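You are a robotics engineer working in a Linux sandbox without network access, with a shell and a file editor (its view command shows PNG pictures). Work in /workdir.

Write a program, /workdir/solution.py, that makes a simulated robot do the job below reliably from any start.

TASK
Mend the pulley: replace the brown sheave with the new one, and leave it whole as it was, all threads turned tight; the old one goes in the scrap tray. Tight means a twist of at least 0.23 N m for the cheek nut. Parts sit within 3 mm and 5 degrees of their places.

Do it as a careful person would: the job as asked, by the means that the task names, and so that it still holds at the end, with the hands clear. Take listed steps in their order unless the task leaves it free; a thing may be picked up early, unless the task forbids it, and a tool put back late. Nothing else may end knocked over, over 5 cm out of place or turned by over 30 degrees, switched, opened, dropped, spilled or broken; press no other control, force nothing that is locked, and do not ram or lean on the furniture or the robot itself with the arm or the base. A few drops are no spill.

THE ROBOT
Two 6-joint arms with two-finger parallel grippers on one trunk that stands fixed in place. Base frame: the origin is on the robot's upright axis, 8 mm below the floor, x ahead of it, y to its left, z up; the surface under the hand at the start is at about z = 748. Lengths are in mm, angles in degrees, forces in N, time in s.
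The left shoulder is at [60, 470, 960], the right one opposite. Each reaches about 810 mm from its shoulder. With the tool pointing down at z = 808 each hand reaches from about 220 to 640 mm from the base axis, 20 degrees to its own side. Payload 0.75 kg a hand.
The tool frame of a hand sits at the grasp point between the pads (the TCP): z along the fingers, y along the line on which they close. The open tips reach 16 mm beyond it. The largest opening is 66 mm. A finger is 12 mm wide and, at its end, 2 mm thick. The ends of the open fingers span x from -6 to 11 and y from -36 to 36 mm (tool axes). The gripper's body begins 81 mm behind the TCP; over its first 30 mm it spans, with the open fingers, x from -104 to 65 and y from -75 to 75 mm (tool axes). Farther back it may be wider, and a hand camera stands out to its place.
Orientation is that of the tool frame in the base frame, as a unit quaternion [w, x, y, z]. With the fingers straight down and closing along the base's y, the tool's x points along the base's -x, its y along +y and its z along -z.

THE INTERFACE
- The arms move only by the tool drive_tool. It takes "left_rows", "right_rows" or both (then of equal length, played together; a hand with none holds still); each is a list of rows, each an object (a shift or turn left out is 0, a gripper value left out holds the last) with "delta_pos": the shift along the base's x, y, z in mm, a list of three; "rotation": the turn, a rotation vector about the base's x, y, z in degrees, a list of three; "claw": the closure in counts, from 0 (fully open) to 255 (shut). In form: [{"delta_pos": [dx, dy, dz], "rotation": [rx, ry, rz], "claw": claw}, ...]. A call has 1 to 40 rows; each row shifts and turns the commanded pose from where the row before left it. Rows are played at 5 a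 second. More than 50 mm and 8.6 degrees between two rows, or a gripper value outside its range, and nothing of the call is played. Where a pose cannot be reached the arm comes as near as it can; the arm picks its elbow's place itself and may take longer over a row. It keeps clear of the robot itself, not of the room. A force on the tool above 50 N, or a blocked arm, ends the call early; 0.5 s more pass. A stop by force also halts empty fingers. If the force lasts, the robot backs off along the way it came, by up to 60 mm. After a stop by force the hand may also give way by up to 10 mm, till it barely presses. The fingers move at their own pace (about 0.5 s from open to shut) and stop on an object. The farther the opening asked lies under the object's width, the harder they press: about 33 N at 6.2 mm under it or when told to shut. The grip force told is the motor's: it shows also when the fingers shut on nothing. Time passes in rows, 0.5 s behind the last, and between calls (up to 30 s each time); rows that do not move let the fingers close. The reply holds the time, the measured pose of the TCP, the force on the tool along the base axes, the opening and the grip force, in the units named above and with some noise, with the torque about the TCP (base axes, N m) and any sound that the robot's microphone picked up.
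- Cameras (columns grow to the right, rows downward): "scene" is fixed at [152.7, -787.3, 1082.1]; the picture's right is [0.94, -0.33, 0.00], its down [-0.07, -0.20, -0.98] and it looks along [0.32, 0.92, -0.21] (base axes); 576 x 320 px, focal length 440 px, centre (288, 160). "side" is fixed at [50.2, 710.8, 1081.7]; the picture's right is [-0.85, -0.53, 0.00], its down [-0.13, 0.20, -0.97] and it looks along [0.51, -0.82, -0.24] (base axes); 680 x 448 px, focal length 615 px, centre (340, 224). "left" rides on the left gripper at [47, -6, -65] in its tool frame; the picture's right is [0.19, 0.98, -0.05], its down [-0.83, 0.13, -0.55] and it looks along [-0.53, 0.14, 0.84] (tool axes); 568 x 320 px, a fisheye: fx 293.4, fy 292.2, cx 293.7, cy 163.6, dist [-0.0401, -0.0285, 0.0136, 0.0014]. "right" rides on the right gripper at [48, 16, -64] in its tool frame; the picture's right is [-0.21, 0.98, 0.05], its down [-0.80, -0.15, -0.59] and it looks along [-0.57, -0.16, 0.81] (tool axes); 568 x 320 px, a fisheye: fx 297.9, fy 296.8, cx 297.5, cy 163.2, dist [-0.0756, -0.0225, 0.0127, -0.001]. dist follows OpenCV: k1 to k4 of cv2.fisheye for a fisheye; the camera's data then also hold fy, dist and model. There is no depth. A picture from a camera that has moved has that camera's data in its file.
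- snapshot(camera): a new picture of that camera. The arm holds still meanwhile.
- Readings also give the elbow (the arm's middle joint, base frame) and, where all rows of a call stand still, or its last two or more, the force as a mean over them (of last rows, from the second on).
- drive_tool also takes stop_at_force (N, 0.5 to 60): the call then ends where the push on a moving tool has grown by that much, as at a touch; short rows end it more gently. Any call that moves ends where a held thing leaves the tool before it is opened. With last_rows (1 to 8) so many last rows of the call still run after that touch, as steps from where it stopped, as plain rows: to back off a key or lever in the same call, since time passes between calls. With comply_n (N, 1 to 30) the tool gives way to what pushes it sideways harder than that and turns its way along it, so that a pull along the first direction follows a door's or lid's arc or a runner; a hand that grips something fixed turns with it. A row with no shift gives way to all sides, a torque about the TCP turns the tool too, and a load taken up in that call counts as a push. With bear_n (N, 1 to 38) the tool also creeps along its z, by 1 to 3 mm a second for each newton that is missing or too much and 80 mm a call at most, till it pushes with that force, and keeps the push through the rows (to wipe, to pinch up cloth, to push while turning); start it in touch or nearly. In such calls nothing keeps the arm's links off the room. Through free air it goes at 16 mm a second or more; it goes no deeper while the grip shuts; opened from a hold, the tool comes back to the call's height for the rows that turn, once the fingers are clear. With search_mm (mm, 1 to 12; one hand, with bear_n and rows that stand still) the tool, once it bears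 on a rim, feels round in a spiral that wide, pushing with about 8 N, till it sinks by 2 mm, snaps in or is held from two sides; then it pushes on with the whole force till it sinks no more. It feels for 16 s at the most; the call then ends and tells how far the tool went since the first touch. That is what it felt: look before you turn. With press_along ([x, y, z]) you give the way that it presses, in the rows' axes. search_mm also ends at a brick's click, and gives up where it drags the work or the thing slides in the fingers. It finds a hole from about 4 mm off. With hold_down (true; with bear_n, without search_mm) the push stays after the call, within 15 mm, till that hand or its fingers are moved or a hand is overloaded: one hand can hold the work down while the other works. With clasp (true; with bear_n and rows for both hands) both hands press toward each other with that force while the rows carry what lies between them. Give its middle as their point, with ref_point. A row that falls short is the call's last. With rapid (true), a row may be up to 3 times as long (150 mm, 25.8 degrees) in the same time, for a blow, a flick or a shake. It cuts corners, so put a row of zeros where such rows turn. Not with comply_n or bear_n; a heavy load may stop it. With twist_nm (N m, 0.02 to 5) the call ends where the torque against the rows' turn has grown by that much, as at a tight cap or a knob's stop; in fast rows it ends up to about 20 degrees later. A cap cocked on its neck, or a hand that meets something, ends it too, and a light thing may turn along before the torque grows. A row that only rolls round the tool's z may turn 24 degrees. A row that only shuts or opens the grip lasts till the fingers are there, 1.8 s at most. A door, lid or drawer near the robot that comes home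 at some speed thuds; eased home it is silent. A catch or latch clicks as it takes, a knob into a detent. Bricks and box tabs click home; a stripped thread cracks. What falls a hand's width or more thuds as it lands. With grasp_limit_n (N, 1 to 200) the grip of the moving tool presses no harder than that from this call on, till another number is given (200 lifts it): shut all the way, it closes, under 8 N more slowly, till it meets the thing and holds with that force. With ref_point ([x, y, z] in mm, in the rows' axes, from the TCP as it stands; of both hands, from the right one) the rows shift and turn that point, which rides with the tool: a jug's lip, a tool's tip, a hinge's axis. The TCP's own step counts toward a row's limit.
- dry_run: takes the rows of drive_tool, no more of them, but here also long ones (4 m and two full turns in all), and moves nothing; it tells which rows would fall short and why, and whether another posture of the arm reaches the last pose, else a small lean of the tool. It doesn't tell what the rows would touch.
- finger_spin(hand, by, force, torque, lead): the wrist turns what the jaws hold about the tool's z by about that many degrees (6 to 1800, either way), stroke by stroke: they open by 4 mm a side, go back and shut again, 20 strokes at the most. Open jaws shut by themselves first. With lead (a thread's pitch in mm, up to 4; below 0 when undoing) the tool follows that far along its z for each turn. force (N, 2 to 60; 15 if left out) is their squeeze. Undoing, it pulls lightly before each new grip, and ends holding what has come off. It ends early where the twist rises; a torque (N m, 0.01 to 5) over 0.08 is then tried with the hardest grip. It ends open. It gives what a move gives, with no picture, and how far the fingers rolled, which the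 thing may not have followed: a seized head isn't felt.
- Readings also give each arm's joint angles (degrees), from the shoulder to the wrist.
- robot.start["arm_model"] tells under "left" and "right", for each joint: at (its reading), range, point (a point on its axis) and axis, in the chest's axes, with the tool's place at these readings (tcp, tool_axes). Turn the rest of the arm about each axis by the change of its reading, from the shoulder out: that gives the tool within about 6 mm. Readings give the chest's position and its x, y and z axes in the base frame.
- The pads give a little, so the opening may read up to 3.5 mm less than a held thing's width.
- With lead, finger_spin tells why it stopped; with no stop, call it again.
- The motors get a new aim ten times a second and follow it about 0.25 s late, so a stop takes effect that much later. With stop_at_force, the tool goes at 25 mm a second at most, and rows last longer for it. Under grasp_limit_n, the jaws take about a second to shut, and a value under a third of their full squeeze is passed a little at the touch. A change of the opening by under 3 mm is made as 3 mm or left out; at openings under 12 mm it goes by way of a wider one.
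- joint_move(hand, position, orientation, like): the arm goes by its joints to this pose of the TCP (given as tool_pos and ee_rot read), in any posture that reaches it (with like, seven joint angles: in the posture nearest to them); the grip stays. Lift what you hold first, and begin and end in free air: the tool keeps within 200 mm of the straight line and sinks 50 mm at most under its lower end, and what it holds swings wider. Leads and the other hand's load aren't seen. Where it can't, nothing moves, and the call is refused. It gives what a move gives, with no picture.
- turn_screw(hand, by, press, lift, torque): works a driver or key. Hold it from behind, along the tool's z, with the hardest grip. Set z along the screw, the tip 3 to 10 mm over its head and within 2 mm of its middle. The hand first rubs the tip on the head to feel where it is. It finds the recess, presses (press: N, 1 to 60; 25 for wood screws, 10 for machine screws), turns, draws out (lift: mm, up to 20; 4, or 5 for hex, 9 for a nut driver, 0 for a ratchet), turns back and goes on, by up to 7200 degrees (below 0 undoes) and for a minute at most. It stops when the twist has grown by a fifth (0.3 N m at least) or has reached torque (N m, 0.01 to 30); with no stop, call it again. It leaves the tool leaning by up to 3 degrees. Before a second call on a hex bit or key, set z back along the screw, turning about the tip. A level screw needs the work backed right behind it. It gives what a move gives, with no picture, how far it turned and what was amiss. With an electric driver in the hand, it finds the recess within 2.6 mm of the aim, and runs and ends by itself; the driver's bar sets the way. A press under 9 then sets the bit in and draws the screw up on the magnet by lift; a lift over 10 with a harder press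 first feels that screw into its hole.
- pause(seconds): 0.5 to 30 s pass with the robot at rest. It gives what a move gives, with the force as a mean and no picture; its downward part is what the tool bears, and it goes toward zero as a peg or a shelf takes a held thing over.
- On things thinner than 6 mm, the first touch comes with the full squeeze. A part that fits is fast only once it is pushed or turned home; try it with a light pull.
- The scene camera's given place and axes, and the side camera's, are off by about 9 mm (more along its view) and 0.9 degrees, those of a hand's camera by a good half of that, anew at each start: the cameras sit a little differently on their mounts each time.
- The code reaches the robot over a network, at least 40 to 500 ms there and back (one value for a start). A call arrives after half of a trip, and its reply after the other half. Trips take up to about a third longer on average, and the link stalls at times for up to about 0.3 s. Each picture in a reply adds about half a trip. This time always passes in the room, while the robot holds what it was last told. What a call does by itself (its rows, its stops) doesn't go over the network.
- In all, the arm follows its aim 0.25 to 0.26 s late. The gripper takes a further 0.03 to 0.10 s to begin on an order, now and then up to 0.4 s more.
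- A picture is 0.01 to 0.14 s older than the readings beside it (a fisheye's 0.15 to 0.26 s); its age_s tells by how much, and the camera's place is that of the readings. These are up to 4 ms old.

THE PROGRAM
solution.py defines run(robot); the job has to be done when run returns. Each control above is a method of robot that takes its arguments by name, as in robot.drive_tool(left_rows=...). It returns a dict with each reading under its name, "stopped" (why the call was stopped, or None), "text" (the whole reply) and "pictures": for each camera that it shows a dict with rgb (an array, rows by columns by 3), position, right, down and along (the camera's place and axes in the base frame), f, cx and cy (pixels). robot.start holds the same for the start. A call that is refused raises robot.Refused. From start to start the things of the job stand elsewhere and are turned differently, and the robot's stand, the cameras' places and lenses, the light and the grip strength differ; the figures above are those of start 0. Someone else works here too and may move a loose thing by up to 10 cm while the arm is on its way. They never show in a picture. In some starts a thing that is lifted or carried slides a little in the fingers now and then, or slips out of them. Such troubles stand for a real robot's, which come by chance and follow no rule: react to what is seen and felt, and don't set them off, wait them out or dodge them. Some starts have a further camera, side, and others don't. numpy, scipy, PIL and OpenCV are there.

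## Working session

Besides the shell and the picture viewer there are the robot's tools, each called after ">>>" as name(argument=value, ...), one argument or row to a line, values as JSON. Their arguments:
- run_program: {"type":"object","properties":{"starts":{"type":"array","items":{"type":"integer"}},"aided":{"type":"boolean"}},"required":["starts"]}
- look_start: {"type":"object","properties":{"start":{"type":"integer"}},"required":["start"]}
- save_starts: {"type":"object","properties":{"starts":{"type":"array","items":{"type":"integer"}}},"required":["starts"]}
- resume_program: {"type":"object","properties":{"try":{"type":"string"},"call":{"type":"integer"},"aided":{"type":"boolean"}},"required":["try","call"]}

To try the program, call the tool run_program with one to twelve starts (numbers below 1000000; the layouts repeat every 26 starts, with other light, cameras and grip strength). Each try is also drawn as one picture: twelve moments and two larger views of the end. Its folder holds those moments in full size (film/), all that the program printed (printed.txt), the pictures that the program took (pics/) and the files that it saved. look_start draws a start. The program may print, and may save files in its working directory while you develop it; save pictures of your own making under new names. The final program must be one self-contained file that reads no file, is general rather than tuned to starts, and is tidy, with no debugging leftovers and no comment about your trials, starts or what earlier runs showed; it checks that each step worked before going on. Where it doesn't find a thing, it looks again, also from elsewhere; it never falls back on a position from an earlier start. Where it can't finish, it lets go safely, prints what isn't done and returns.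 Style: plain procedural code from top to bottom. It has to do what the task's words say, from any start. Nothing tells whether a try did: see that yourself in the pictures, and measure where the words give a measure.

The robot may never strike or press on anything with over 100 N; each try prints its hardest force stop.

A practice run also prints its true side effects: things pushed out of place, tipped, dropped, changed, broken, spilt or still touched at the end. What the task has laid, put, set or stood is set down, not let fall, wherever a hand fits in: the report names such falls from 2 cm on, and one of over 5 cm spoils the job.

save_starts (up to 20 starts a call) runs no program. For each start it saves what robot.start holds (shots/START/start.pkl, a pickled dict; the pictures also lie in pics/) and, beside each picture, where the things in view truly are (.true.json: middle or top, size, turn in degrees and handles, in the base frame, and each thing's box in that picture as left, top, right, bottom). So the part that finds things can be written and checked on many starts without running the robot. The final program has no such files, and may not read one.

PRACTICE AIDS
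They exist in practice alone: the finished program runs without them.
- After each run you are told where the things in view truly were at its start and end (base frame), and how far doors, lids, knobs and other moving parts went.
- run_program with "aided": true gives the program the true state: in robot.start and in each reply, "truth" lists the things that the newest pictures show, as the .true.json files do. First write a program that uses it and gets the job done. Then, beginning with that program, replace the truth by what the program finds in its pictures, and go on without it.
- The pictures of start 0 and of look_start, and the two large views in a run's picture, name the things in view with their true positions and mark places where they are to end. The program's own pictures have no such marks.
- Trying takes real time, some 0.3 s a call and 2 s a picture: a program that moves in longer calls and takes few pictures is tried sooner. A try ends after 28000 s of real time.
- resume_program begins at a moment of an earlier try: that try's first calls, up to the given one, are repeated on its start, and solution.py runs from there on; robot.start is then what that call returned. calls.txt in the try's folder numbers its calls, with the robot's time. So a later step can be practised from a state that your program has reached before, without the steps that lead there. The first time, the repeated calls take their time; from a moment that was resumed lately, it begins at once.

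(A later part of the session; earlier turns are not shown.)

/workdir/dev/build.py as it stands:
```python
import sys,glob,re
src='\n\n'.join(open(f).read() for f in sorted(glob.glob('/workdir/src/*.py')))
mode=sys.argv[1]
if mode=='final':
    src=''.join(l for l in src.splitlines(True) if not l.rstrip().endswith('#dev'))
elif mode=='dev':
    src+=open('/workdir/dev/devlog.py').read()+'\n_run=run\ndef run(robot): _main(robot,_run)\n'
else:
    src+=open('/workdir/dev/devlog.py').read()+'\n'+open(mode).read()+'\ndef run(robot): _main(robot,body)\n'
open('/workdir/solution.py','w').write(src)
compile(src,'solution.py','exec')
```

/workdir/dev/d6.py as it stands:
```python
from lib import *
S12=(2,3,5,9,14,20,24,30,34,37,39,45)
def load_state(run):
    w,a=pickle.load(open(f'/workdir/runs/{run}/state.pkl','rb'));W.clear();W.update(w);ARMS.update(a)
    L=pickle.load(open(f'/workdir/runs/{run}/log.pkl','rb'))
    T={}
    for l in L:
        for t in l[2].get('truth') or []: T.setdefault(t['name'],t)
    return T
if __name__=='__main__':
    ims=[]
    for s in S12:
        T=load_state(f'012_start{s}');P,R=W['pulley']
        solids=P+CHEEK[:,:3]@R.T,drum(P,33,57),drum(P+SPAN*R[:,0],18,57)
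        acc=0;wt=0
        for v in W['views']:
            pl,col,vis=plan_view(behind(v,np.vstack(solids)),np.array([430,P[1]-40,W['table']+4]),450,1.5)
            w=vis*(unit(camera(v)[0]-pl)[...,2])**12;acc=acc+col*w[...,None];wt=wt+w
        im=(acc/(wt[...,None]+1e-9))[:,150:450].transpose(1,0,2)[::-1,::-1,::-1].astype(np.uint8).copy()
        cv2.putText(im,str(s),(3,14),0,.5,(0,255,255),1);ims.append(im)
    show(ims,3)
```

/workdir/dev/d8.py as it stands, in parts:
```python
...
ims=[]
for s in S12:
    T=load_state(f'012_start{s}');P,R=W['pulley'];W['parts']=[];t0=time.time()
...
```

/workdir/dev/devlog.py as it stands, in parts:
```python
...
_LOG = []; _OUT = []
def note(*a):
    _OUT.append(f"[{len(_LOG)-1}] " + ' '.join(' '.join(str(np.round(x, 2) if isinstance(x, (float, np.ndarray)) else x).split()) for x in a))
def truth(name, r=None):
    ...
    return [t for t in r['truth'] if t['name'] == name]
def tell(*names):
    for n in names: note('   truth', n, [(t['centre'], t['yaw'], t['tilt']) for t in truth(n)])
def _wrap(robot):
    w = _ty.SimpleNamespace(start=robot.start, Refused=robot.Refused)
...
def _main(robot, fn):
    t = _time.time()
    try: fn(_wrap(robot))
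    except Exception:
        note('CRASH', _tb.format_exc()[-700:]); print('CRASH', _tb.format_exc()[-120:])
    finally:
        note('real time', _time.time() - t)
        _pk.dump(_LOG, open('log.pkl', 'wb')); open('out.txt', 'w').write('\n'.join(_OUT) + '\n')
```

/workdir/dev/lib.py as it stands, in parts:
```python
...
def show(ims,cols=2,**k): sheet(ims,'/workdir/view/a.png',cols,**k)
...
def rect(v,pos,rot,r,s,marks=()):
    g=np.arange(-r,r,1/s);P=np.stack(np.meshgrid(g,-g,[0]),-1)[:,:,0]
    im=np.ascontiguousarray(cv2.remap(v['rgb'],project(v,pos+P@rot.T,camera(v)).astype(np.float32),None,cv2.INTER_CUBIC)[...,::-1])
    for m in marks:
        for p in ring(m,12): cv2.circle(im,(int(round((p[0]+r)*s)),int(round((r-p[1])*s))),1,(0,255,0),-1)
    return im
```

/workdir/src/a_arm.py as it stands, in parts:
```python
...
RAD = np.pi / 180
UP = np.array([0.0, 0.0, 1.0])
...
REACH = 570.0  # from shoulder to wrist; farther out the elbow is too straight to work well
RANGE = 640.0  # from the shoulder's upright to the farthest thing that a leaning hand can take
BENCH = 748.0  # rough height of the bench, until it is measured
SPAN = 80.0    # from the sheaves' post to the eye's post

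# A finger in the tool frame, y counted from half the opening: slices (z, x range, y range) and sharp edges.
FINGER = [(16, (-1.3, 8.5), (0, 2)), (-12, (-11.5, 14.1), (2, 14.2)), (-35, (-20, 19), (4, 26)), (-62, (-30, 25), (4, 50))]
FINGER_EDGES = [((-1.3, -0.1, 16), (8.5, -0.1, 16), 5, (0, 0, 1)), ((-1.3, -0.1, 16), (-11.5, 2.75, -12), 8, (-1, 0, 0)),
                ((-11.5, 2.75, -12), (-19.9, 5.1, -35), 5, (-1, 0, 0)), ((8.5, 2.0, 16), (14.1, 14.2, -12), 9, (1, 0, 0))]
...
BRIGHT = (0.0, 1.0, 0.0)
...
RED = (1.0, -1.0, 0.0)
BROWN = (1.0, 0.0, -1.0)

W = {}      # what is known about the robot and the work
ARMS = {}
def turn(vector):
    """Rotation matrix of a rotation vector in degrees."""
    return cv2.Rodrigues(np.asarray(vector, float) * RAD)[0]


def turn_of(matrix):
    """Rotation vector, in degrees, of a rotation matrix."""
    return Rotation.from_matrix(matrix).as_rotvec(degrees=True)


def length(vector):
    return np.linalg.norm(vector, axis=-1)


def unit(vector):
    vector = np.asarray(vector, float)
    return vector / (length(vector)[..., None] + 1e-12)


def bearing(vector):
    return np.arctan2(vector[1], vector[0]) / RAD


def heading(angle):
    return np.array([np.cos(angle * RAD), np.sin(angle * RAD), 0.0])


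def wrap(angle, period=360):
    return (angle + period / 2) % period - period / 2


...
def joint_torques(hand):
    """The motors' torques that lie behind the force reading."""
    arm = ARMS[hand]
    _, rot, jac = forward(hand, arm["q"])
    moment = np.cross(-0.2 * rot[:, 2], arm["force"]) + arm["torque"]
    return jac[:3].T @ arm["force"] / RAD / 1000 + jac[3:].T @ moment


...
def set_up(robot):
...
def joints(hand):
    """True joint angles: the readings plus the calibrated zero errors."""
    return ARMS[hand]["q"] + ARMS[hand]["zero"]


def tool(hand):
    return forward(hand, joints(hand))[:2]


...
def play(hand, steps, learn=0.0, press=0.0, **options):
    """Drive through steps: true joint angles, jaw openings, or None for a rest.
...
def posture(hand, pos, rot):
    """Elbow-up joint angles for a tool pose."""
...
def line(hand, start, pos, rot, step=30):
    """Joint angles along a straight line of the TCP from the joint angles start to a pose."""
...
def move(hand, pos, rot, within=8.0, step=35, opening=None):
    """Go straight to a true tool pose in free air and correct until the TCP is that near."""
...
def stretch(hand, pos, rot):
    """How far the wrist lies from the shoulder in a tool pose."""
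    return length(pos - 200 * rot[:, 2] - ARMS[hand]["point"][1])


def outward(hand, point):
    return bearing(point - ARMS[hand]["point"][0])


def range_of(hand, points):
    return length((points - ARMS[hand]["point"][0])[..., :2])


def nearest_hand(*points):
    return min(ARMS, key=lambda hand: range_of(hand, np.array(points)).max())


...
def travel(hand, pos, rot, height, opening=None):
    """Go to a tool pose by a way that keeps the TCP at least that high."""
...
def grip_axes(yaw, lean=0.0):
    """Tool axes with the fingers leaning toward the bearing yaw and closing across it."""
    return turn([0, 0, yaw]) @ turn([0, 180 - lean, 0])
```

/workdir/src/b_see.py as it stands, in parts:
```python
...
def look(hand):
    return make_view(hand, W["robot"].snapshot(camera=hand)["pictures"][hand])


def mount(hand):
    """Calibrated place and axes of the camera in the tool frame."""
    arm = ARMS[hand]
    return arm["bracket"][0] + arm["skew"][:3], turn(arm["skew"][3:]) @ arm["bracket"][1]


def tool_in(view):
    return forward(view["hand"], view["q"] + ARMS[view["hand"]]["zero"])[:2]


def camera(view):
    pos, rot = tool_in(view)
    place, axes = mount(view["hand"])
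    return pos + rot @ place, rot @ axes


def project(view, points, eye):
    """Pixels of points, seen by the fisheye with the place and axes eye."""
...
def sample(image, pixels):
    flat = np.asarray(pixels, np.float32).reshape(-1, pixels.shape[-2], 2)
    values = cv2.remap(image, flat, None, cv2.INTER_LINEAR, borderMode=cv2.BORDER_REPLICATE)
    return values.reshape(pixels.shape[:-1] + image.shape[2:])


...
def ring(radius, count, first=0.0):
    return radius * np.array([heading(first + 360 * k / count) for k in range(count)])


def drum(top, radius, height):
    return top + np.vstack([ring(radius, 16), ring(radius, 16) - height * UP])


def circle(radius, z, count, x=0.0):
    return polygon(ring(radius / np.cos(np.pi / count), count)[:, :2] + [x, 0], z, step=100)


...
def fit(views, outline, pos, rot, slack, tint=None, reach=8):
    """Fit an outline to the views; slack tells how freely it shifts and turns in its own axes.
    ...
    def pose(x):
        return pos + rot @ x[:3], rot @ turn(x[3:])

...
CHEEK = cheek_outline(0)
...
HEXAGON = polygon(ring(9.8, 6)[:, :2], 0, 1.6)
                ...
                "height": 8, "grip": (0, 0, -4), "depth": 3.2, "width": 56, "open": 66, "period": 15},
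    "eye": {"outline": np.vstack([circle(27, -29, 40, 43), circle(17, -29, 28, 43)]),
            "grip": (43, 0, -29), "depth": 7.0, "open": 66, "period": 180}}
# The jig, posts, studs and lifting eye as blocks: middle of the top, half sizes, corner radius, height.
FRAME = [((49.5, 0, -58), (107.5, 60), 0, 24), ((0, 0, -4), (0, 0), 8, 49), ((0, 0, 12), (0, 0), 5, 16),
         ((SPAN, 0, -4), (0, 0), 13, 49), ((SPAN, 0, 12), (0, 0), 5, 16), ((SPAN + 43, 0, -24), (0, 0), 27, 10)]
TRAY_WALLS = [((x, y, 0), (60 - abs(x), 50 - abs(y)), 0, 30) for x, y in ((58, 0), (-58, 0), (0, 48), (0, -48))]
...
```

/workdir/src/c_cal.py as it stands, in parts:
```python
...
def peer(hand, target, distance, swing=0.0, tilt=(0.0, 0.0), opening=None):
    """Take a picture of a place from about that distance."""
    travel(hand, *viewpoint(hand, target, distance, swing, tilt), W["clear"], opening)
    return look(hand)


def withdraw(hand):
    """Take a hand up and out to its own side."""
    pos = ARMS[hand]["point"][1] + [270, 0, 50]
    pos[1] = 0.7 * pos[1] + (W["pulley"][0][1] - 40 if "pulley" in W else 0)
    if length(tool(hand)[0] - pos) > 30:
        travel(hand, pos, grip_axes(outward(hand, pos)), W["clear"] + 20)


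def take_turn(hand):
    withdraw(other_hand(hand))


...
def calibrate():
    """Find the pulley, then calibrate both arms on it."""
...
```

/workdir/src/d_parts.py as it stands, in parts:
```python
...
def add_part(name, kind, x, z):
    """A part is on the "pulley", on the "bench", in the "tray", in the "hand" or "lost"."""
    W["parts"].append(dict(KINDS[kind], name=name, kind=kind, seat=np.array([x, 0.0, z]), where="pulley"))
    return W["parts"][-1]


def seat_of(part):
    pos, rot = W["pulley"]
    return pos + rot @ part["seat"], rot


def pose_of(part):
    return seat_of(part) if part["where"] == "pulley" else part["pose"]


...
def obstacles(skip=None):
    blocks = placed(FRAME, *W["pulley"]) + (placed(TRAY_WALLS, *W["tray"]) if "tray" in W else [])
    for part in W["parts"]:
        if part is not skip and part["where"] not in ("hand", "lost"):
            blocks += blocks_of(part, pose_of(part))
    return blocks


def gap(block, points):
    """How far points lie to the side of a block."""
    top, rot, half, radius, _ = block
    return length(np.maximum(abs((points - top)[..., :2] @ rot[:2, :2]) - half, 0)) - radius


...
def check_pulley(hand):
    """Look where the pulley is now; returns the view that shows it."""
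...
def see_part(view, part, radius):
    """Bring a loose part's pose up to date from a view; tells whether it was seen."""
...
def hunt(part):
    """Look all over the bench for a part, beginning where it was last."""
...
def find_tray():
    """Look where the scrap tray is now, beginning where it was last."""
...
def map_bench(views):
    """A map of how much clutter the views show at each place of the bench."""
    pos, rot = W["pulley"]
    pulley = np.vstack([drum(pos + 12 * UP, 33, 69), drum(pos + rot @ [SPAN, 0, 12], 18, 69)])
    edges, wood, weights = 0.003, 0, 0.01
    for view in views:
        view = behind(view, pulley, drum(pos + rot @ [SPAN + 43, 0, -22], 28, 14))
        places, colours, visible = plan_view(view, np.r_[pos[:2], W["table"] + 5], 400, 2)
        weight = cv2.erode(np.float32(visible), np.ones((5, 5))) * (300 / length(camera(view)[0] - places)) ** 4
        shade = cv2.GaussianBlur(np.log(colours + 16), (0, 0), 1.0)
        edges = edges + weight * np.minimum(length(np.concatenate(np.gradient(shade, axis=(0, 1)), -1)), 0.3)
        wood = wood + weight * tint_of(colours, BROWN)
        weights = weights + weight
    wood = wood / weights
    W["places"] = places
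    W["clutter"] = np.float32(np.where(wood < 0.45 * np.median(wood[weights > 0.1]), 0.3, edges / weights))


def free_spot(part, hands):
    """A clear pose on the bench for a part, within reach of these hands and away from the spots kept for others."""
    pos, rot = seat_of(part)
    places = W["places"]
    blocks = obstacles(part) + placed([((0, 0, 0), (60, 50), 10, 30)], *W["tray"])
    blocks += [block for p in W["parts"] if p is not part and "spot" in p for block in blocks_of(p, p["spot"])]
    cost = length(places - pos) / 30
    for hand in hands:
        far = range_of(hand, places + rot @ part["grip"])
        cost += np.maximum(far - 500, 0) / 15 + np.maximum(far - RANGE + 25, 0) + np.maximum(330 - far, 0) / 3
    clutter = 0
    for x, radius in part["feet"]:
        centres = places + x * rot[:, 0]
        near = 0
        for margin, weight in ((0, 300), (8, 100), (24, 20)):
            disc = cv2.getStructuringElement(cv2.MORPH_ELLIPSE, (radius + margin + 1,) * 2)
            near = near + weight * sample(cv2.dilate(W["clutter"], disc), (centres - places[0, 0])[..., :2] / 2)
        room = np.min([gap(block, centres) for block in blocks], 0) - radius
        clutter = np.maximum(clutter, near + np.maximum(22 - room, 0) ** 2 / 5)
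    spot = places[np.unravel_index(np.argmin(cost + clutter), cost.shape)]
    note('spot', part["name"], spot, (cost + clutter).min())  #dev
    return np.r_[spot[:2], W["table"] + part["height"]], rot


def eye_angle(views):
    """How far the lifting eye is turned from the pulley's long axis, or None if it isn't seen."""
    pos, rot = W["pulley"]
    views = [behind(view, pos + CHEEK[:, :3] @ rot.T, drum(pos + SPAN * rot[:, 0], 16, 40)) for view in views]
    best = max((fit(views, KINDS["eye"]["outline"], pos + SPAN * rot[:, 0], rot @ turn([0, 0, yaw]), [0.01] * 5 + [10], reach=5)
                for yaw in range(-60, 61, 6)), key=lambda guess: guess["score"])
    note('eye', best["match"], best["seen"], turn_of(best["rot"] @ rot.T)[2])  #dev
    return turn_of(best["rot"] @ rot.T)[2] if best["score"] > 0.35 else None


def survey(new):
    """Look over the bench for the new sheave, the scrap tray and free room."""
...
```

View /workdir/view/a.png

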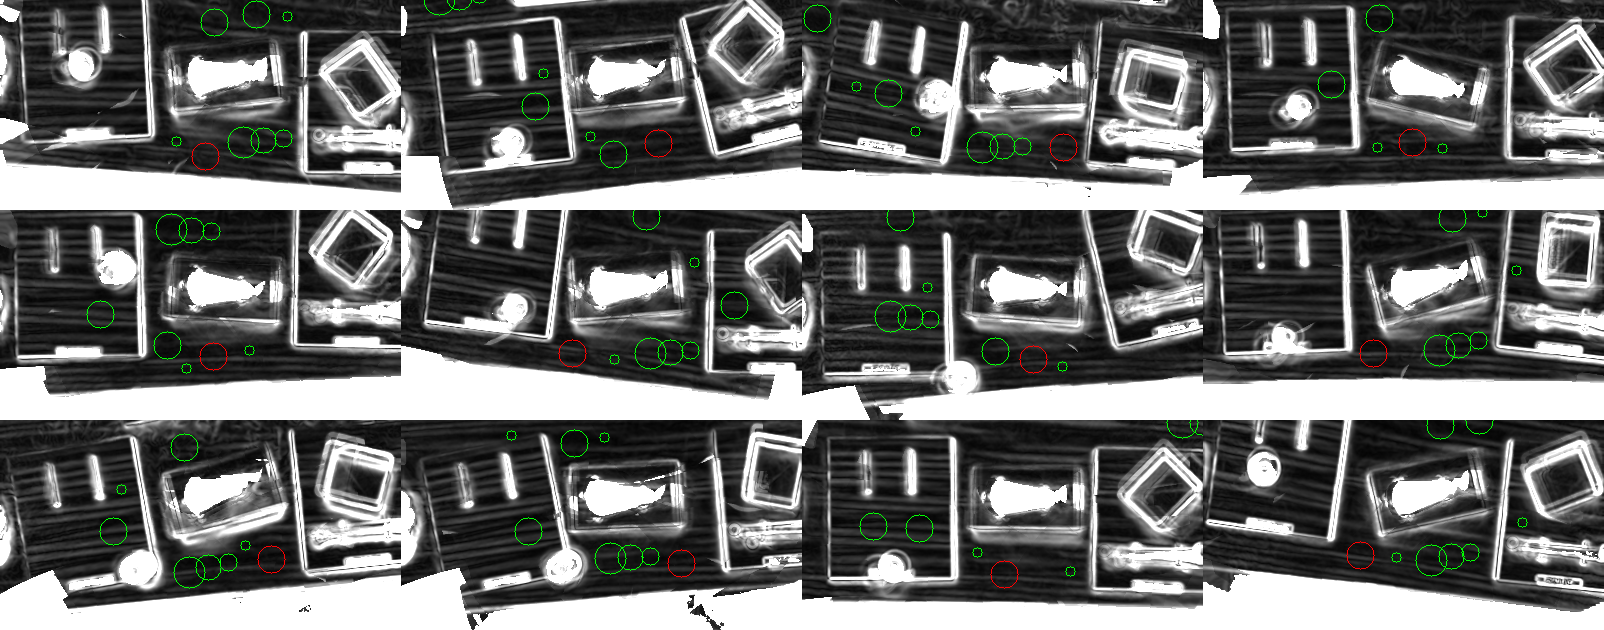

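```bash
cd /workdir
cat > dev/d9.py <<'E'
from d6 import *
ims=[]
for s in (2,20):
    T=load_state(f'012_start{s}');P,R=W['pulley'];c=P+R@[123,0,-29]
    V=[v for v in W['views'] if sample(v['open'],project(v,c+ring(25,8),camera(v))).min()>.5]
    V.sort(key=lambda v:-unit(camera(v)[0]-c)[2])
    for v in V[:3]:
        ims.append(rect(v,c,R,40,4,(17,27)));print((camera(v)[0]-c)@R)
show(ims,6)
E
cd dev; python3 d9.py
```

```text
[-56.1  -93.05 247.06]
[  62.45 -132.43  238.33]
[166.54 -84.46 239.46]
[-41.96 -72.54 250.99]
[  62.14 -117.64  229.98]
[-146.07   25.13  182.38]
```

View /workdir/view/a.png

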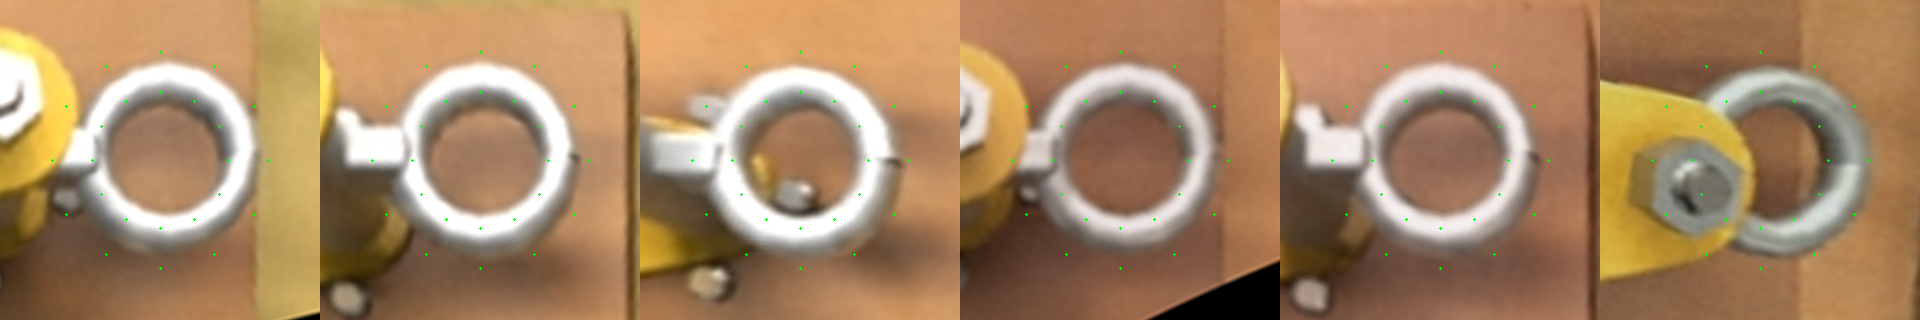

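```bash
cd /workdir && python3 - <<'E'
p='src/b_see.py';s=open(p).read()
s=s.replace('''    "eye": {"outline": np.vstack([circle(27, -29, 40, 43), circle(17, -29, 28, 43)]),
            "grip": (43, 0, -29), "depth": 7.0, "open": 66, "period": 180}}''','''    "eye": {"outline": circle(23, -29, 40, 44), "grip": (44, 0, -29), "depth": 7.0, "open": 66, "period": 180}}''')
s=s.replace("((SPAN + 43, 0, -24), (0, 0), 27, 10)","((SPAN + 44, 0, -24), (0, 0), 23, 10)")
open(p,'w').write(s)
p='src/a_arm.py';s=open(p).read()
s=s.replace('''BROWN = (1.0, 0.0, -1.0)
''','''BROWN = (1.0, 0.0, -1.0)
STEEL = (-1.0, 0.0, 1.0)
''')
open(p,'w').write(s)
p='src/d_parts.py';s=open(p).read()
s=s.replace("[0.01] * 5 + [10], reach=5)","[0.01] * 5 + [10], STEEL, 5)")
s=s.replace("drum(pos + rot @ [SPAN + 43, 0, -22], 28, 14))","drum(pos + rot @ [SPAN + 44, 0, -22], 26, 14))")
s=s.replace('''    W["clutter"] = np.float32(np.where(wood < 0.45 * np.median(wood[weights > 0.1]), 0.3, edges / weights))''','''    bare = wood > 0.45 * np.median(wood[weights > 0.1])
    W["clutter"] = np.float32(np.where(bare, np.maximum(edges / weights - 0.03, 0), 0.3))''')
s=s.replace('''    cost = length(places - pos) / 30
''','''    cost = length(places - pos) / 40 + np.maximum(places[..., 0] - pos[0] - 20, 0) / 8
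''').replace("np.maximum(330 - far, 0) / 3","np.maximum(320 - far, 0) / 3")
open(p,'w').write(s)
E
cat > src/e_hands.py <<'E'
# ---------------------------------------------------------------- taking and putting

def hand_points(hand, opening):
    """Points on the fingers, the gripper's body and the camera, in the tool frame."""
    slices = np.array([[[x, side * (opening / 2 + y), z] for side in (-1, 1) for x in np.linspace(*xs, 3)
                        for y in np.linspace(*ys, 3)] for z, xs, ys in FINGER])
    body = np.meshgrid(np.linspace(-104, 65, 12), np.linspace(-75, 75, 11), -81)
    housing = np.stack(np.meshgrid(*[(-20, 0, 20)] * 2, (-20, 8)), -1) + mount(hand)[0]
    return np.vstack([a.reshape(-1, 3) for a in (np.linspace(slices[:-1], slices[1:], 4), np.stack(body, -1), housing)])


def pose_cost(hand, pos, axes, points, blocks):
    """How awkward a tool pose is: by reach, by the wrist's roll and by what the hand comes near."""
    roll = abs(wrap(bearing(-axes[:, 0]) - outward(hand, pos)))
    cost = max(stretch(hand, pos, axes) - REACH, 0) + roll / 25 + max(roll - 150, 0) * 5
    points = pos + points @ axes.T
    for block in blocks:
        cost += 3 * max(5 - np.maximum(gap(block, points), points[:, 2] - block[0][2]).min(), 0)
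    return cost


def grip_place(part, pose, axes):
    """Where the TCP has to be to grip a part in this pose with these tool axes."""
    pos, rot = pose
    lowest = (np.array([[-4.3, 0, 17], [5.5, 0, 17]]) @ axes.T @ rot[:, 2]).min()
    return pos + rot @ part["grip"] - axes @ [3, 0, (lowest + part["depth"]) / (axes[:, 2] @ rot[:, 2])]


def plan_grip(hand, part, source, goal):
    """Tool axes with which to grip a part so that both its present pose and its goal are handy."""
    points, blocks = hand_points(hand, part["open"]), obstacles(part)
    options = []
    for lean in range(0, 31, 3):
        grips = [grip_axes(yaw, lean) for yaw in range(0, 360, part["period"])]
        here, there = np.array([[pose_cost(hand, grip_place(part, pose, pose[1] @ grip), pose[1] @ grip, points, blocks)
                                 for grip in grips] for pose in (source, goal)])
        costs = here + (there if part["period"] == 180 else there.min()) + lean / 2
        options.append((costs.min(), source[1] @ grips[costs.argmin()]))
    return min(options, key=lambda option: option[0])[1]


def carry_pose(part, pos, rot):
    """The tool pose that gives the held part this pose."""
    axes = rot @ part["hold"][1].T
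    return pos - axes @ part["hold"][0], axes


def held_pose(part, pos, axes):
    return pos + axes @ part["hold"][0], axes @ part["hold"][1]


def holds(hand, part):
    return abs(ARMS[hand]["opening"] + 1 - part["width"]) < 3


def see_hold(hand, part):
    """Look how the part lies between the fingers; tells whether it is still there."""
    if not holds(hand, part):
        return False
    view = look(hand)
    place, axes = tool_in(view)
    pos, rot = held_pose(part, place, axes)
    fits = [fit([view], part["outline"], pos + rot @ [x, 0, z], rot, [4, 0.5, 2, 0.7, 3, 0.7], reach=8)
            for x in (0, -3, 3) for z in (0, -4)]
    best = max(fits, key=lambda guess: guess["score"] - length(guess["pos"] - pos) / 50)
    note('hold', part["name"], best["match"], best["seen"], (best["pos"] - pos) @ rot, turn_of(rot.T @ best["rot"]), ARMS[hand]["opening"])  #dev
    if best["match"] > 0.5:
        part["hold"] = (best["pos"] - place) @ axes, axes.T @ best["rot"]
    return True


def rise(hand, step=15):
    pos, axes = tool(hand)
    if pos[2] < W["clear"] - 5:
        play(hand, line(hand, joints(hand), np.r_[pos[:2], W["clear"]], axes, step))


def sink(hand, pos, axes, floor):
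    """Go down toward pos in short steps until something bears the hand or it is floor above pos."""
    press = 0.0
    above = tool(hand)[0][2] - pos[2]
    while above > floor and press < 3:
        if play(hand, [posture(hand, pos + (above - 3) * UP, axes)], press=press):
            break
        gain, above = above - (tool(hand)[0][2] - pos[2]), tool(hand)[0][2] - pos[2]
        press = np.clip(press + (3 - gain) / 2.5, -1, 3 if gain < 0.7 else 2.5)
    note('  sink', (tool(hand)[0] - pos).round(1), press)  #dev
    return above


def thread_on(hand, part, pos, axes):
    """Lower a held part over its post, feeling round where it catches; returns how far above pos it stays."""
    above = sink(hand, pos, axes, -5)
    centre = pos
    for radius in (1.0, 1.8, 2.6, 3.5, 5.0, 2.0, 3.5):
        if above < 2.2 or not holds(hand, part):
            break
        play(hand, [posture(hand, centre + above * UP + radius * heading(a), axes) for a in range(0, 406, 45)], press=2)
        note('  wiggle', radius, (tool(hand)[0] - pos).round(1))  #dev
        if tool(hand)[0][2] - pos[2] < above - 1.5:
            centre = np.r_[tool(hand)[0][:2], pos[2]]
            above = sink(hand, centre, axes, -5)
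    return above


def let_go(hand, part, where):
    pos, rot = held_pose(part, *tool(hand))
    part.update(pose=(pos, turn([0, 0, bearing(rot[:, 0])])), where=where if holds(hand, part) else "lost")
    play(hand, [joints(hand), part["open"], None])


def take(hand, part, goal):
    """Pick a part up with a grip that also suits its goal; tells whether it is in the hand."""
    take_turn(hand)
    source = pose_of(part) if part["kind"] != "nut" else part["pose"]
    axes = plan_grip(hand, part, source, goal)
    travel(hand, np.r_[grip_place(part, source, axes)[:2], W["clear"]], axes, W["clear"], part["open"])
    hover = (part["depth"] - min(part["grip"][2], -6) + 12) * UP
    if part["where"] != "pulley":
        for radius in (20, 8):
            if not see_part(look(hand), part, radius):
                part["where"] = "lost"
                return False
            source = part["pose"]
            if radius > 8:
                axes = plan_grip(hand, part, source, goal)
            yaw = bearing(-axes[:, 0] @ source[1])
            if part["period"] > 15:
                axes = turn(-wrap(yaw, part["period"]) * source[1][:, 2]) @ axes
            if radius > 8:
                travel(hand, grip_place(part, source, axes) + hover + 8 * UP, axes, W["clear"])
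    place = grip_place(part, source, axes)
    move(hand, place + hover, axes, 1.0, 12)
    move(hand, place + 4 * UP, axes, 2.0, 7)
    move(hand, place, axes, 0.7, 4)
    miss = tool(hand)[0] - place
    if length(miss) < 3.5:
        play(hand, [13.0 if part["kind"] == "nut" else 0.0, None])
    note('take', part["name"], hand, miss.round(1), ARMS[hand]["opening"], 'lean', np.arccos(-axes[2, 2]) / RAD, 'roll', ARMS[hand]["q"][5])  #dev
    if not holds(hand, part):
        play(hand, [part["open"]])
        return False
    place, axes = tool(hand)
    rot = source[1] @ turn([0, 0, wrap(bearing(-axes[:, 0] @ source[1]), 180)])
    offset = (source[0] + source[1] @ part["grip"] - place) @ axes * [1, 0, 1] - rot @ part["grip"] @ axes
    part.update(hold=(offset, axes.T @ rot), pose=source, where="hand", hand=hand)
    rise(hand, 6)
    return True


def put(hand, part, goal, where):
    """Carry the held part to its goal and lower it until it rests; tells whether it was set down there."""
    pos, rot = goal
    points, blocks = hand_points(hand, part["open"]), obstacles()
    rot = min((turn([0, 0, yaw]) @ rot for yaw in range(0, 1 if part["kind"] == "cheek" else 360, 10)),
              key=lambda rot: pose_cost(hand, *carry_pose(part, pos, rot), points, blocks))
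    entry = {"pulley": W["pulley"][0][2] + 12 + part["height"] - pos[2], "bench": 10, "tray": 26}[where]
    place, axes = carry_pose(part, pos, rot)
    travel(hand, place + (entry + 14) * UP, axes, W["clear"])
    if see_hold(hand, part):
        place, axes = carry_pose(part, pos, rot)
        move(hand, place + (entry + 4) * UP, axes, 0.6 if where == "pulley" else 2.0, 6)
    if not holds(hand, part):
        let_go(hand, part, "lost")
        return False
    above = thread_on(hand, part, place, axes) if where == "pulley" else sink(hand, place, axes, -14)
    note('put', part["name"], where, above, W["reply"]["clock"])  #dev
    lowest, highest = {"pulley": (-4, 2.2), "bench": (-6, 13), "tray": (-13, 8)}[where]
    if holds(hand, part) and not lowest < above < highest:
        rise(hand, 6)
        return False
    let_go(hand, part, where)
    return part["where"] == where


def goal_of(part, where, hand):
    if where == "tray":
        return W["tray"][0] + (part["height"] - 26) * UP, W["tray"][1]
    if where == "pulley":
        pos, rot = seat_of(part)
        return pos + (THREAD * UP if part["kind"] == "nut" else 0), rot
    if "spot" not in part:
        part["spot"] = free_spot(part, [hand])
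    return part["spot"]


def shift(part, aim):
    """Bring a part onto the pulley, onto the bench or into the tray, by way of the bench where one arm can't."""
    for _ in range(10):
        if part["where"] == "lost":
            hunt(part)
        here = pose_of(part)[0] + pose_of(part)[1] @ part["grip"]
        where, goal = aim, goal_of(part, aim, nearest_hand(here))
        there = goal[0] + goal[1] @ part["grip"]
        hand = part["hand"] if part["where"] == "hand" else nearest_hand(here, there)
        if range_of(hand, np.array([here, there])).max() > RANGE:
            hand = part["hand"] if part["where"] == "hand" else nearest_hand(here)
            where, goal = "bench", free_spot(part, list(ARMS))
        if part["where"] == "pulley":
            check_pulley(hand)
        elif part["where"] != "hand" and where != "bench":
            check_pulley(hand) if where == "pulley" else find_tray()
            goal = goal_of(part, where, hand)
        if (part["where"] == "hand" or take(hand, part, goal)) and put(hand, part, goal, where) and where == aim:
            return
    raise RuntimeError(f"the {part['name']} could not be brought to the {aim}")
E
cat > src/f_nuts.py <<'E'
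# ---------------------------------------------------------------- the nuts

def stroke_plan(hand, nut):
    """The longest stroke that the reach allows, with the outward slant and the lean that it takes."""
    need = range_of(hand, seat_of(nut)[0]) - REACH + 5
    slant = np.clip(need / 3.5, 0, 4)
    need -= 3.5 * slant
    sweep = 240 if need <= 0.5 else 120 if need < 31 else 60
    return sweep, slant, 0 if sweep > 180 else np.arcsin(min(need / 213 / np.cos(sweep / 2 * RAD), 0.45)) / RAD


def nut_grip(hand, nut, height, yaw):
    """The tool pose at this yaw round a nut that stands so high above its seat."""
    pos, rot = seat_of(nut)
    _, slant, lean = stroke_plan(hand, nut)
    axes = turn(-slant * heading(outward(hand, pos) + 90)) @ grip_axes(yaw, lean)
    return grip_place(nut, (pos + (np.clip(height, 0, THREAD) + 0.7) * UP, rot), axes), axes


def arc(hand, nut, heights, yaws, step=None):
    step = step or (24 if stroke_plan(hand, nut)[0] > 180 else 15)
    count = int(abs(yaws[1] - yaws[0]) / step - 0.01) + 2
    return [posture(hand, *nut_grip(hand, nut, *each))
            for each in zip(np.linspace(*heights, count), np.linspace(*yaws, count))][1:]


def see_nut(hand, nut):
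    """How high a nut stands above its seat and the yaw of its flats, or None if it isn't on its stud."""
    view = check_pulley(hand)
    pos, rot = seat_of(nut)
    found = []
    for swing in (-50, 50):
        view = peer(hand, pos, 50, swing, opening=66)
        cheek = fit([view], CHEEK, *W["pulley"], [1, 1, 0.3, 0.01, 0.01, 0.3], BRIGHT, 4)
        seat = cheek["pos"] + cheek["rot"] @ nut["seat"]
        found.append(max((fit([view], HEXAGON, seat + height * UP, turn([0, 0, yaw]), [0.2, 0.2, 3, 0.01, 0.01, 15], reach=5)
                          for height in (0, 3, 6, 9, 12) for yaw in (0, 20, 40)), key=lambda guess: guess["score"]))
    note('nut', nut["name"], *[(g["match"], g["pos"][2] - pos[2], bearing(g["rot"][:, 0]) % 60) for g in found])  #dev
    tell('cheek nut')  #dev
    best = max(found, key=lambda guess: guess["score"])
    if best["score"] < 0.55:
        return None
    nut["pose"] = np.r_[pos[:2], best["pos"][2]], best["rot"]
    return best["pos"][2] - pos[2], bearing(best["rot"][:, 0])


def straddle(hand, nut, height, yaw):
    pos, axes = nut_grip(hand, nut, height, yaw)
    travel(hand, pos + 22 * UP, axes, W["clear"], 26)
    move(hand, pos + 12 * UP, axes, 1.0, 6)
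    move(hand, pos, axes, 0.8, 5)


def undo(nut):
    """Turn a nut until it lies loose on the plain tip of its stud."""
    hand = nearest_hand(seat_of(nut)[0])
    for attempt in range(5):
        seen = see_nut(hand, nut)
        if not seen:
            continue
        height, yaw = seen
        if attempt and height > THREAD - 1:
            return
        sweep = stroke_plan(hand, nut)[0]
        first, last = outward(hand, seat_of(nut)[0]) + np.array([-sweep, sweep]) / 2
        yaw = last - 60 + wrap(yaw - last, 60)
        straddle(hand, nut, height, yaw)
        play(hand, [0.0, None] + arc(hand, nut, (height, height), (yaw, last), 6) + [None])
        note('broke', joint_torques(hand)[5], ARMS[hand]["opening"], sweep)  #dev
        while height < THREAD + PITCH:
            higher = height + PITCH * sweep / 360
            play(hand, [26.0] + arc(hand, nut, (height, height), (last, first)), learn=0.4, rapid=True)
            play(hand, [14.5] + arc(hand, nut, (height, higher), (first, last)), rapid=True)
            height = higher
        play(hand, [26.0])
    raise RuntimeError(f"the {nut['name']} did not come undone")


def run_down(hand, nut, height, yaw):
    """Spin a nut down with a light grip until it meets the cheek."""
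    sweep = stroke_plan(hand, nut)[0]
    last, first = outward(hand, seat_of(nut)[0]) + np.array([-sweep, sweep]) / 2
    yaw = last + 60 + wrap(yaw - last, 60)
    straddle(hand, nut, height, yaw)
    while height > -PITCH:
        lower = height - PITCH * (yaw - last) / 360
        steps = [14.5] + arc(hand, nut, (height, lower), (yaw, last))
        stopped = play(hand, steps, press=1, rapid=True) if lower > 1.5 else play(hand, steps, twist_nm=0.1)
        if lower < 2.5: note('  stroke', lower, stopped, joint_torques(hand)[5], ARMS[hand]["opening"], (tool(hand)[0] - nut_grip(hand, nut, lower, last)[0]).round(1))  #dev
        height, yaw = lower, first
        if stopped:
            break
        play(hand, [26.0] + arc(hand, nut, (height, height), (last, first)), learn=0.4, rapid=True)
    play(hand, [26.0])


def tighten(nut):
    """Screw a nut down and turn it until the wrist feels more than the twist asked for."""
    hand = nearest_hand(seat_of(nut)[0])
    for attempt in range(8):
        seen = see_nut(hand, nut)
        if not seen:
            continue
        height, yaw = seen
        if height > 1.2:
            run_down(hand, nut, height, yaw)
            continue
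        last = outward(hand, seat_of(nut)[0]) - 45
        yaw = last + 75 + wrap(yaw - last - 75, 60)
        straddle(hand, nut, 0, yaw)
        for _ in range(8):
            play(hand, [0.0, None])
            stopped = play(hand, arc(hand, nut, (0, 0), (yaw, yaw - 60), 2), twist_nm=TWIST)
            note('  tight', stopped, joint_torques(hand)[5], ARMS[hand]["opening"], bearing(-tool(hand)[1][:, 0]) - yaw)  #dev
            play(hand, [26.0])
            if stopped:
                return
            play(hand, arc(hand, nut, (0, 0), (yaw - 60, yaw)), rapid=True)
    raise RuntimeError(f"the {nut['name']} is not tight")
E
cat > src/g_main.py <<'E'
# ---------------------------------------------------------------- the job

def mend():
    if not calibrate():
        raise RuntimeError("the pulley was not found")
    W["parts"] = []
    nuts = [add_part("nut by the eye", "nut", SPAN, 8), add_part("nut over the sheaves", "nut", 0, 8)]
    cheek = W["cheek"] = add_part("upper cheek", "cheek", 0, 0)
    upper = add_part("upper sheave", "sheave", 0, -5)
    divider = add_part("divider", "divider", 0, -25)
    lower = add_part("lower sheave", "sheave", 0, -33)
    new = add_part("new sheave", "sheave", 0, -33)
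    new["where"] = "lost"
    survey(new)
    lower["spot"] = free_spot(lower, list(ARMS))
    for part in (cheek, upper, divider, *nuts):
        part["spot"] = free_spot(part, [nearest_hand(seat_of(part)[0] + W["pulley"][1] @ part["grip"])])
    del lower["spot"]
    for nut in nuts:
        mark('undo')  #dev
        undo(nut)
        shift(nut, "bench")
    for part in (cheek, upper, divider):
        mark('off ' + part["name"])  #dev
        shift(part, "bench")
    mark('scrap')  #dev
    shift(lower, "tray")
    for part in (new, divider, upper, cheek):
        mark('on ' + part["name"])  #dev
        shift(part, "pulley")
    for nut in nuts[::-1]:
        mark('on nut')  #dev
        shift(nut, "pulley")
        tighten(nut)
    mark('end')  #dev
    for nut in nuts: see_nut(nearest_hand(seat_of(nut)[0]), nut)  #dev


def run(robot):
    set_up(robot)
    try:
        mend()
        print("The pulley is mended.")
    except (RuntimeError, robot.Refused) as trouble:
        print(f"Not finished: {trouble}.")
    for hand in ARMS:
        withdraw(hand)
E
python3 - <<'E'
p='/workdir/src/a_arm.py';s=open(p).read()
s=s.replace('''SPAN = 80.0    # from the sheaves' post to the eye's post
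''','''SPAN = 80.0    # from the sheaves' post to the eye's post
THREAD = 9.0   # how far a nut rises before it is free
PITCH = 1.5
TWIST = 0.33   # N m at which tightening stops
''')
open(p,'w').write(s)
p='/workdir/dev/devlog.py';s=open(p).read()
s=s.replace('''def note(*a):
    _OUT.append(f"[{len(_LOG)-1}] " + ' '.join(' '.join(str(np.round(x, 2) if isinstance(x, (float, np.ndarray)) else x).split()) for x in a))''','''def _f(x):
    if isinstance(x, (tuple, list)): return '(' + ' '.join(map(_f, x)) + ')'
    return ' '.join(str(np.round(x, 2) if isinstance(x, (float, np.floating, np.ndarray)) else x).split())
def note(*a):
    _OUT.append(f"[{len(_LOG)-1}] " + ' '.join(map(_f, a)))
_STATES = {}
def mark(name):
    note('=====', name, W['reply']['clock']); tell('pulley frame', 'lifting eye')
    _STATES[len(_LOG) - 1] = _pk.dumps(({k: v for k, v in W.items() if k not in ('robot', 'reply')}, ARMS))''')
s=s.replace('''def tell(*names):
''','''def tell(*names):
    if not _LOG[0][2].get('truth'): return
''')
s=s.replace("_pk.dump(_LOG, open('log.pkl', 'wb'));","_pk.dump(_LOG, open('log.pkl', 'wb')); _pk.dump(_STATES, open('states.pkl', 'wb'));")
open(p,'w').write(s)
E
sed -i 's/for s in S12:/for s in S12[::2]:/' dev/d8.py; cd dev; python3 d8.py | cut -d']' -f4- ; cd ..; python3 dev/build.py dev
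```

```text
 bad 0.52 [ 0.56  0.28  0.57 18.   12.   22.   25.   10.   11.  ] 12
 bad 0.45 [ 0.33  0.52  0.16 16.   14.   14.   17.    7.   11.  ] 12
 bad 0.00 [ 0.45  0.42  1.48 15.    9.    9.   18.    7.    9.  ] 12
 bad 0.00 [ 0.37  0.52  0.93 17.   16.    9.   15.    7.    7.  ] 12
 bad 0.00 [ 0.38  0.5   1.07 12.   14.    9.   13.    6.    9.  ] 12
 bad 0.60 [ 0.5   0.51 -0.27 12.   29.    8.   12.    6.    5.  ] 12
```

>>> run_program(
  starts=[14,20,13],
  aided=true,
)

```text
start 14: the program ran to its end; ended at 884 s after 530 calls; force stops 0; side effects: none; picture: runs/013_start14/film.png
truly, at the start (base frame, mm): new sheave middle [485.0, 263.0, 755.0], turned 177.0 degrees; divider disc middle [446.0, 110.0, 789.0], turned -94.0 degrees; black sheave middle [446.0, 110.0, 803.0], turned -94.0 degrees; lifting eye middle [439.0, 1.0, 789.0], turned -94.0 degrees; upper cheek middle [444.0, 78.0, 821.0], turned -94.0 degrees; cheek nut middle [446.0, 110.0, 823.0], turned 115.0 degrees; cheek nut middle [441.0, 30.0, 822.0], turned -94.0 degrees; brown sheave middle [446.0, 110.0, 775.0], turned -94.0 degrees; pulley scrap top [517.0, -195.0, 749.0], turned -38.0 degrees; pulley frame middle [444.0, 78.0, 795.0], turned -94.0 degrees; pulley spanner middle [399.0, -201.0, 758.0], turned -92.0 degrees; pulley jig middle [443.0, 61.0, 750.0], turned -94.0 degrees; pulley parts board middle [469.0, -204.0, 745.0], turned -92.0 degrees; pulley parts board middle [454.0, 355.0, 744.0], turned -90.0 degrees; scrap tray middle [517.0, -195.0, 760.0], turned -38.0 degrees
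truly, at the end (base frame, mm): new sheave middle [487.0, 258.0, 755.0], turned 178.0 degrees; divider disc middle [440.0, 371.0, 769.0], turned -31.0 degrees; black sheave middle [398.0, 305.0, 755.0], turned -66.0 degrees; lifting eye middle [446.0, 1.0, 789.0], turned -79.0 degrees; upper cheek middle [316.0, 110.0, 743.0], turned -93.0 degrees; cheek nut middle [351.0, 266.0, 749.0], turned 57.0 degrees; cheek nut middle [365.0, 185.0, 740.0], turned -14.0 degrees; brown sheave middle [440.0, 371.0, 755.0], turned -31.0 degrees; pulley scrap top [517.0, -195.0, 749.0], turned -38.0 degrees; pulley spanner middle [399.0, -201.0, 758.0], turned -92.0 degrees; pulley parts board middle [455.0, 347.0, 744.0], turned -89.0 degrees; pulley parts board middle [469.0, -204.0, 745.0], turned -92.0 degrees; scrap tray middle [517.0, -195.0, 760.0], turned -38.0 degrees; green work t-shirt middle [427.0, 612.0, 777.0], its own corners (two of the hem, then the upper outer ends) [[289.0, 650.0, 738.0], [426.0, 631.0, 737.0], [344.0, 532.0, 739.0], [354.0, 688.0, 737.0]], the middle of its top edge [567.0, 610.0, 745.0], 13% lying open; pulley frame middle [443.0, 78.0, 795.0], turned -93.0 degrees; pulley jig middle [442.0, 61.0, 750.0], turned -94.0 degrees
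Not finished: the lower sheave could not be brought to the tray.

start 20: the program ran to its end; ended at 1700 s after 726 calls; force stops 0; side effects: wj pulley nut1 was turned back after it was tightened; picture: runs/013_start20/film.png
truly, at the start (base frame, mm): new sheave middle [385.0, 102.0, 754.0], turned 96.0 degrees; divider disc middle [425.0, -69.0, 788.0], turned -85.0 degrees; black sheave middle [425.0, -69.0, 802.0], turned -85.0 degrees; lifting eye middle [435.0, -178.0, 788.0], turned -85.0 degrees; upper cheek middle [428.0, -101.0, 821.0], turned -85.0 degrees; cheek nut middle [425.0, -69.0, 821.0], turned -85.0 degrees; cheek nut middle [433.0, -148.0, 822.0], turned 28.0 degrees; brown sheave middle [425.0, -69.0, 774.0], turned -85.0 degrees; pulley scrap top [455.0, -430.0, 748.0], turned -144.0 degrees; scrap tray middle [455.0, -430.0, 759.0], turned -144.0 degrees; pulley parts board middle [405.0, -410.0, 745.0], turned -90.0 degrees; pulley spanner middle [335.0, -410.0, 757.0], turned -90.0 degrees; pulley frame middle [428.0, -101.0, 794.0], turned -85.0 degrees; pulley jig middle [430.0, -118.0, 750.0], turned -85.0 degrees; leaflet middle [729.0, -276.0, 868.0], turned -101.0 degrees; pulley parts board middle [482.0, 144.0, 744.0], turned -97.0 degrees
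truly, at the end (base frame, mm): new sheave middle [426.0, -70.0, 774.0], turned 57.0 degrees; divider disc middle [426.0, -70.0, 788.0], turned -91.0 degrees; black sheave middle [426.0, -70.0, 802.0], turned -81.0 degrees; lifting eye middle [436.0, -179.0, 788.0], turned -85.0 degrees; upper cheek middle [428.0, -102.0, 821.0], turned -85.0 degrees; cheek nut middle [426.0, -70.0, 822.0], turned 12.0 degrees; cheek nut middle [364.0, -257.0, 739.0], turned -56.0 degrees; brown sheave middle [457.0, -432.0, 758.0], turned -158.0 degrees; pulley scrap top [456.0, -435.0, 748.0], turned -144.0 degrees; pulley spanner middle [336.0, -411.0, 757.0], turned -90.0 degrees; pulley parts board middle [407.0, -413.0, 745.0], turned -90.0 degrees; scrap tray middle [456.0, -435.0, 759.0], turned -144.0 degrees; pulley parts board middle [482.0, 144.0, 744.0], turned -97.0 degrees; green work t-shirt middle [494.0, 420.0, 776.0], its own corners (two of the hem, then the upper outer ends) [[364.0, 478.0, 737.0], [497.0, 438.0, 737.0], [401.0, 353.0, 738.0], [433.0, 506.0, 736.0]], the middle of its top edge [632.0, 397.0, 744.0], 13% lying open; pulley frame middle [429.0, -102.0, 794.0], turned -85.0 degrees; pulley jig middle [430.0, -118.0, 750.0], turned -85.0 degrees
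Not finished: the nut over the sheaves is not tight.

start 13: the program ran to its end; ended at 1220 s after 725 calls; force stops 0; side effects: none; picture: runs/013_start13/film.png
truly, at the start (base frame, mm): new sheave middle [330.0, 248.0, 752.0], turned 120.0 degrees; divider disc middle [466.0, 31.0, 786.0], turned -91.0 degrees; black sheave middle [466.0, 31.0, 800.0], turned -91.0 degrees; lifting eye middle [465.0, -79.0, 786.0], turned -91.0 degrees; upper cheek middle [466.0, -2.0, 818.0], turned -91.0 degrees; cheek nut middle [466.0, 31.0, 819.0], turned -91.0 degrees; cheek nut middle [465.0, -49.0, 821.0], turned -164.0 degrees; brown sheave middle [466.0, 31.0, 772.0], turned -91.0 degrees; pulley scrap top [475.0, -284.0, 746.0], turned -45.0 degrees; pulley spanner middle [354.0, -274.0, 755.0], turned -91.0 degrees; pulley frame middle [466.0, -2.0, 792.0], turned -91.0 degrees; pulley parts board middle [424.0, -276.0, 742.0], turned -91.0 degrees; scrap tray middle [475.0, -284.0, 757.0], turned -45.0 degrees; pulley jig middle [466.0, -19.0, 747.0], turned -91.0 degrees; pulley parts board middle [448.0, 253.0, 741.0], turned -90.0 degrees
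truly, at the end (base frame, mm): new sheave middle [465.0, 31.0, 772.0], turned 107.0 degrees; divider disc middle [465.0, 31.0, 786.0], turned -97.0 degrees; black sheave middle [465.0, 31.0, 800.0], turned -106.0 degrees; lifting eye middle [455.0, -77.0, 786.0], turned -108.0 degrees; upper cheek middle [464.0, -1.0, 818.0], turned -90.0 degrees; cheek nut middle [465.0, 31.0, 819.0], turned -39.0 degrees; cheek nut middle [464.0, -49.0, 819.0], turned 117.0 degrees; brown sheave middle [475.0, -286.0, 756.0], turned -150.0 degrees; pulley scrap top [475.0, -284.0, 746.0], turned -45.0 degrees; pulley spanner middle [354.0, -274.0, 755.0], turned -91.0 degrees; pulley parts board middle [424.0, -276.0, 742.0], turned -91.0 degrees; scrap tray middle [475.0, -284.0, 757.0], turned -45.0 degrees; pulley parts board middle [451.0, 252.0, 741.0], turned -90.0 degrees; green work t-shirt middle [464.0, 549.0, 774.0], its own corners (two of the hem, then the upper outer ends) [[330.0, 595.0, 734.0], [465.0, 567.0, 734.0], [377.0, 474.0, 735.0], [397.0, 629.0, 734.0]], the middle of its top edge [604.0, 537.0, 742.0], 13% lying open; pulley frame middle [465.0, -1.0, 792.0], turned -90.0 degrees; pulley jig middle [465.0, -17.0, 747.0], turned -91.0 degrees
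The pulley is mended.
```

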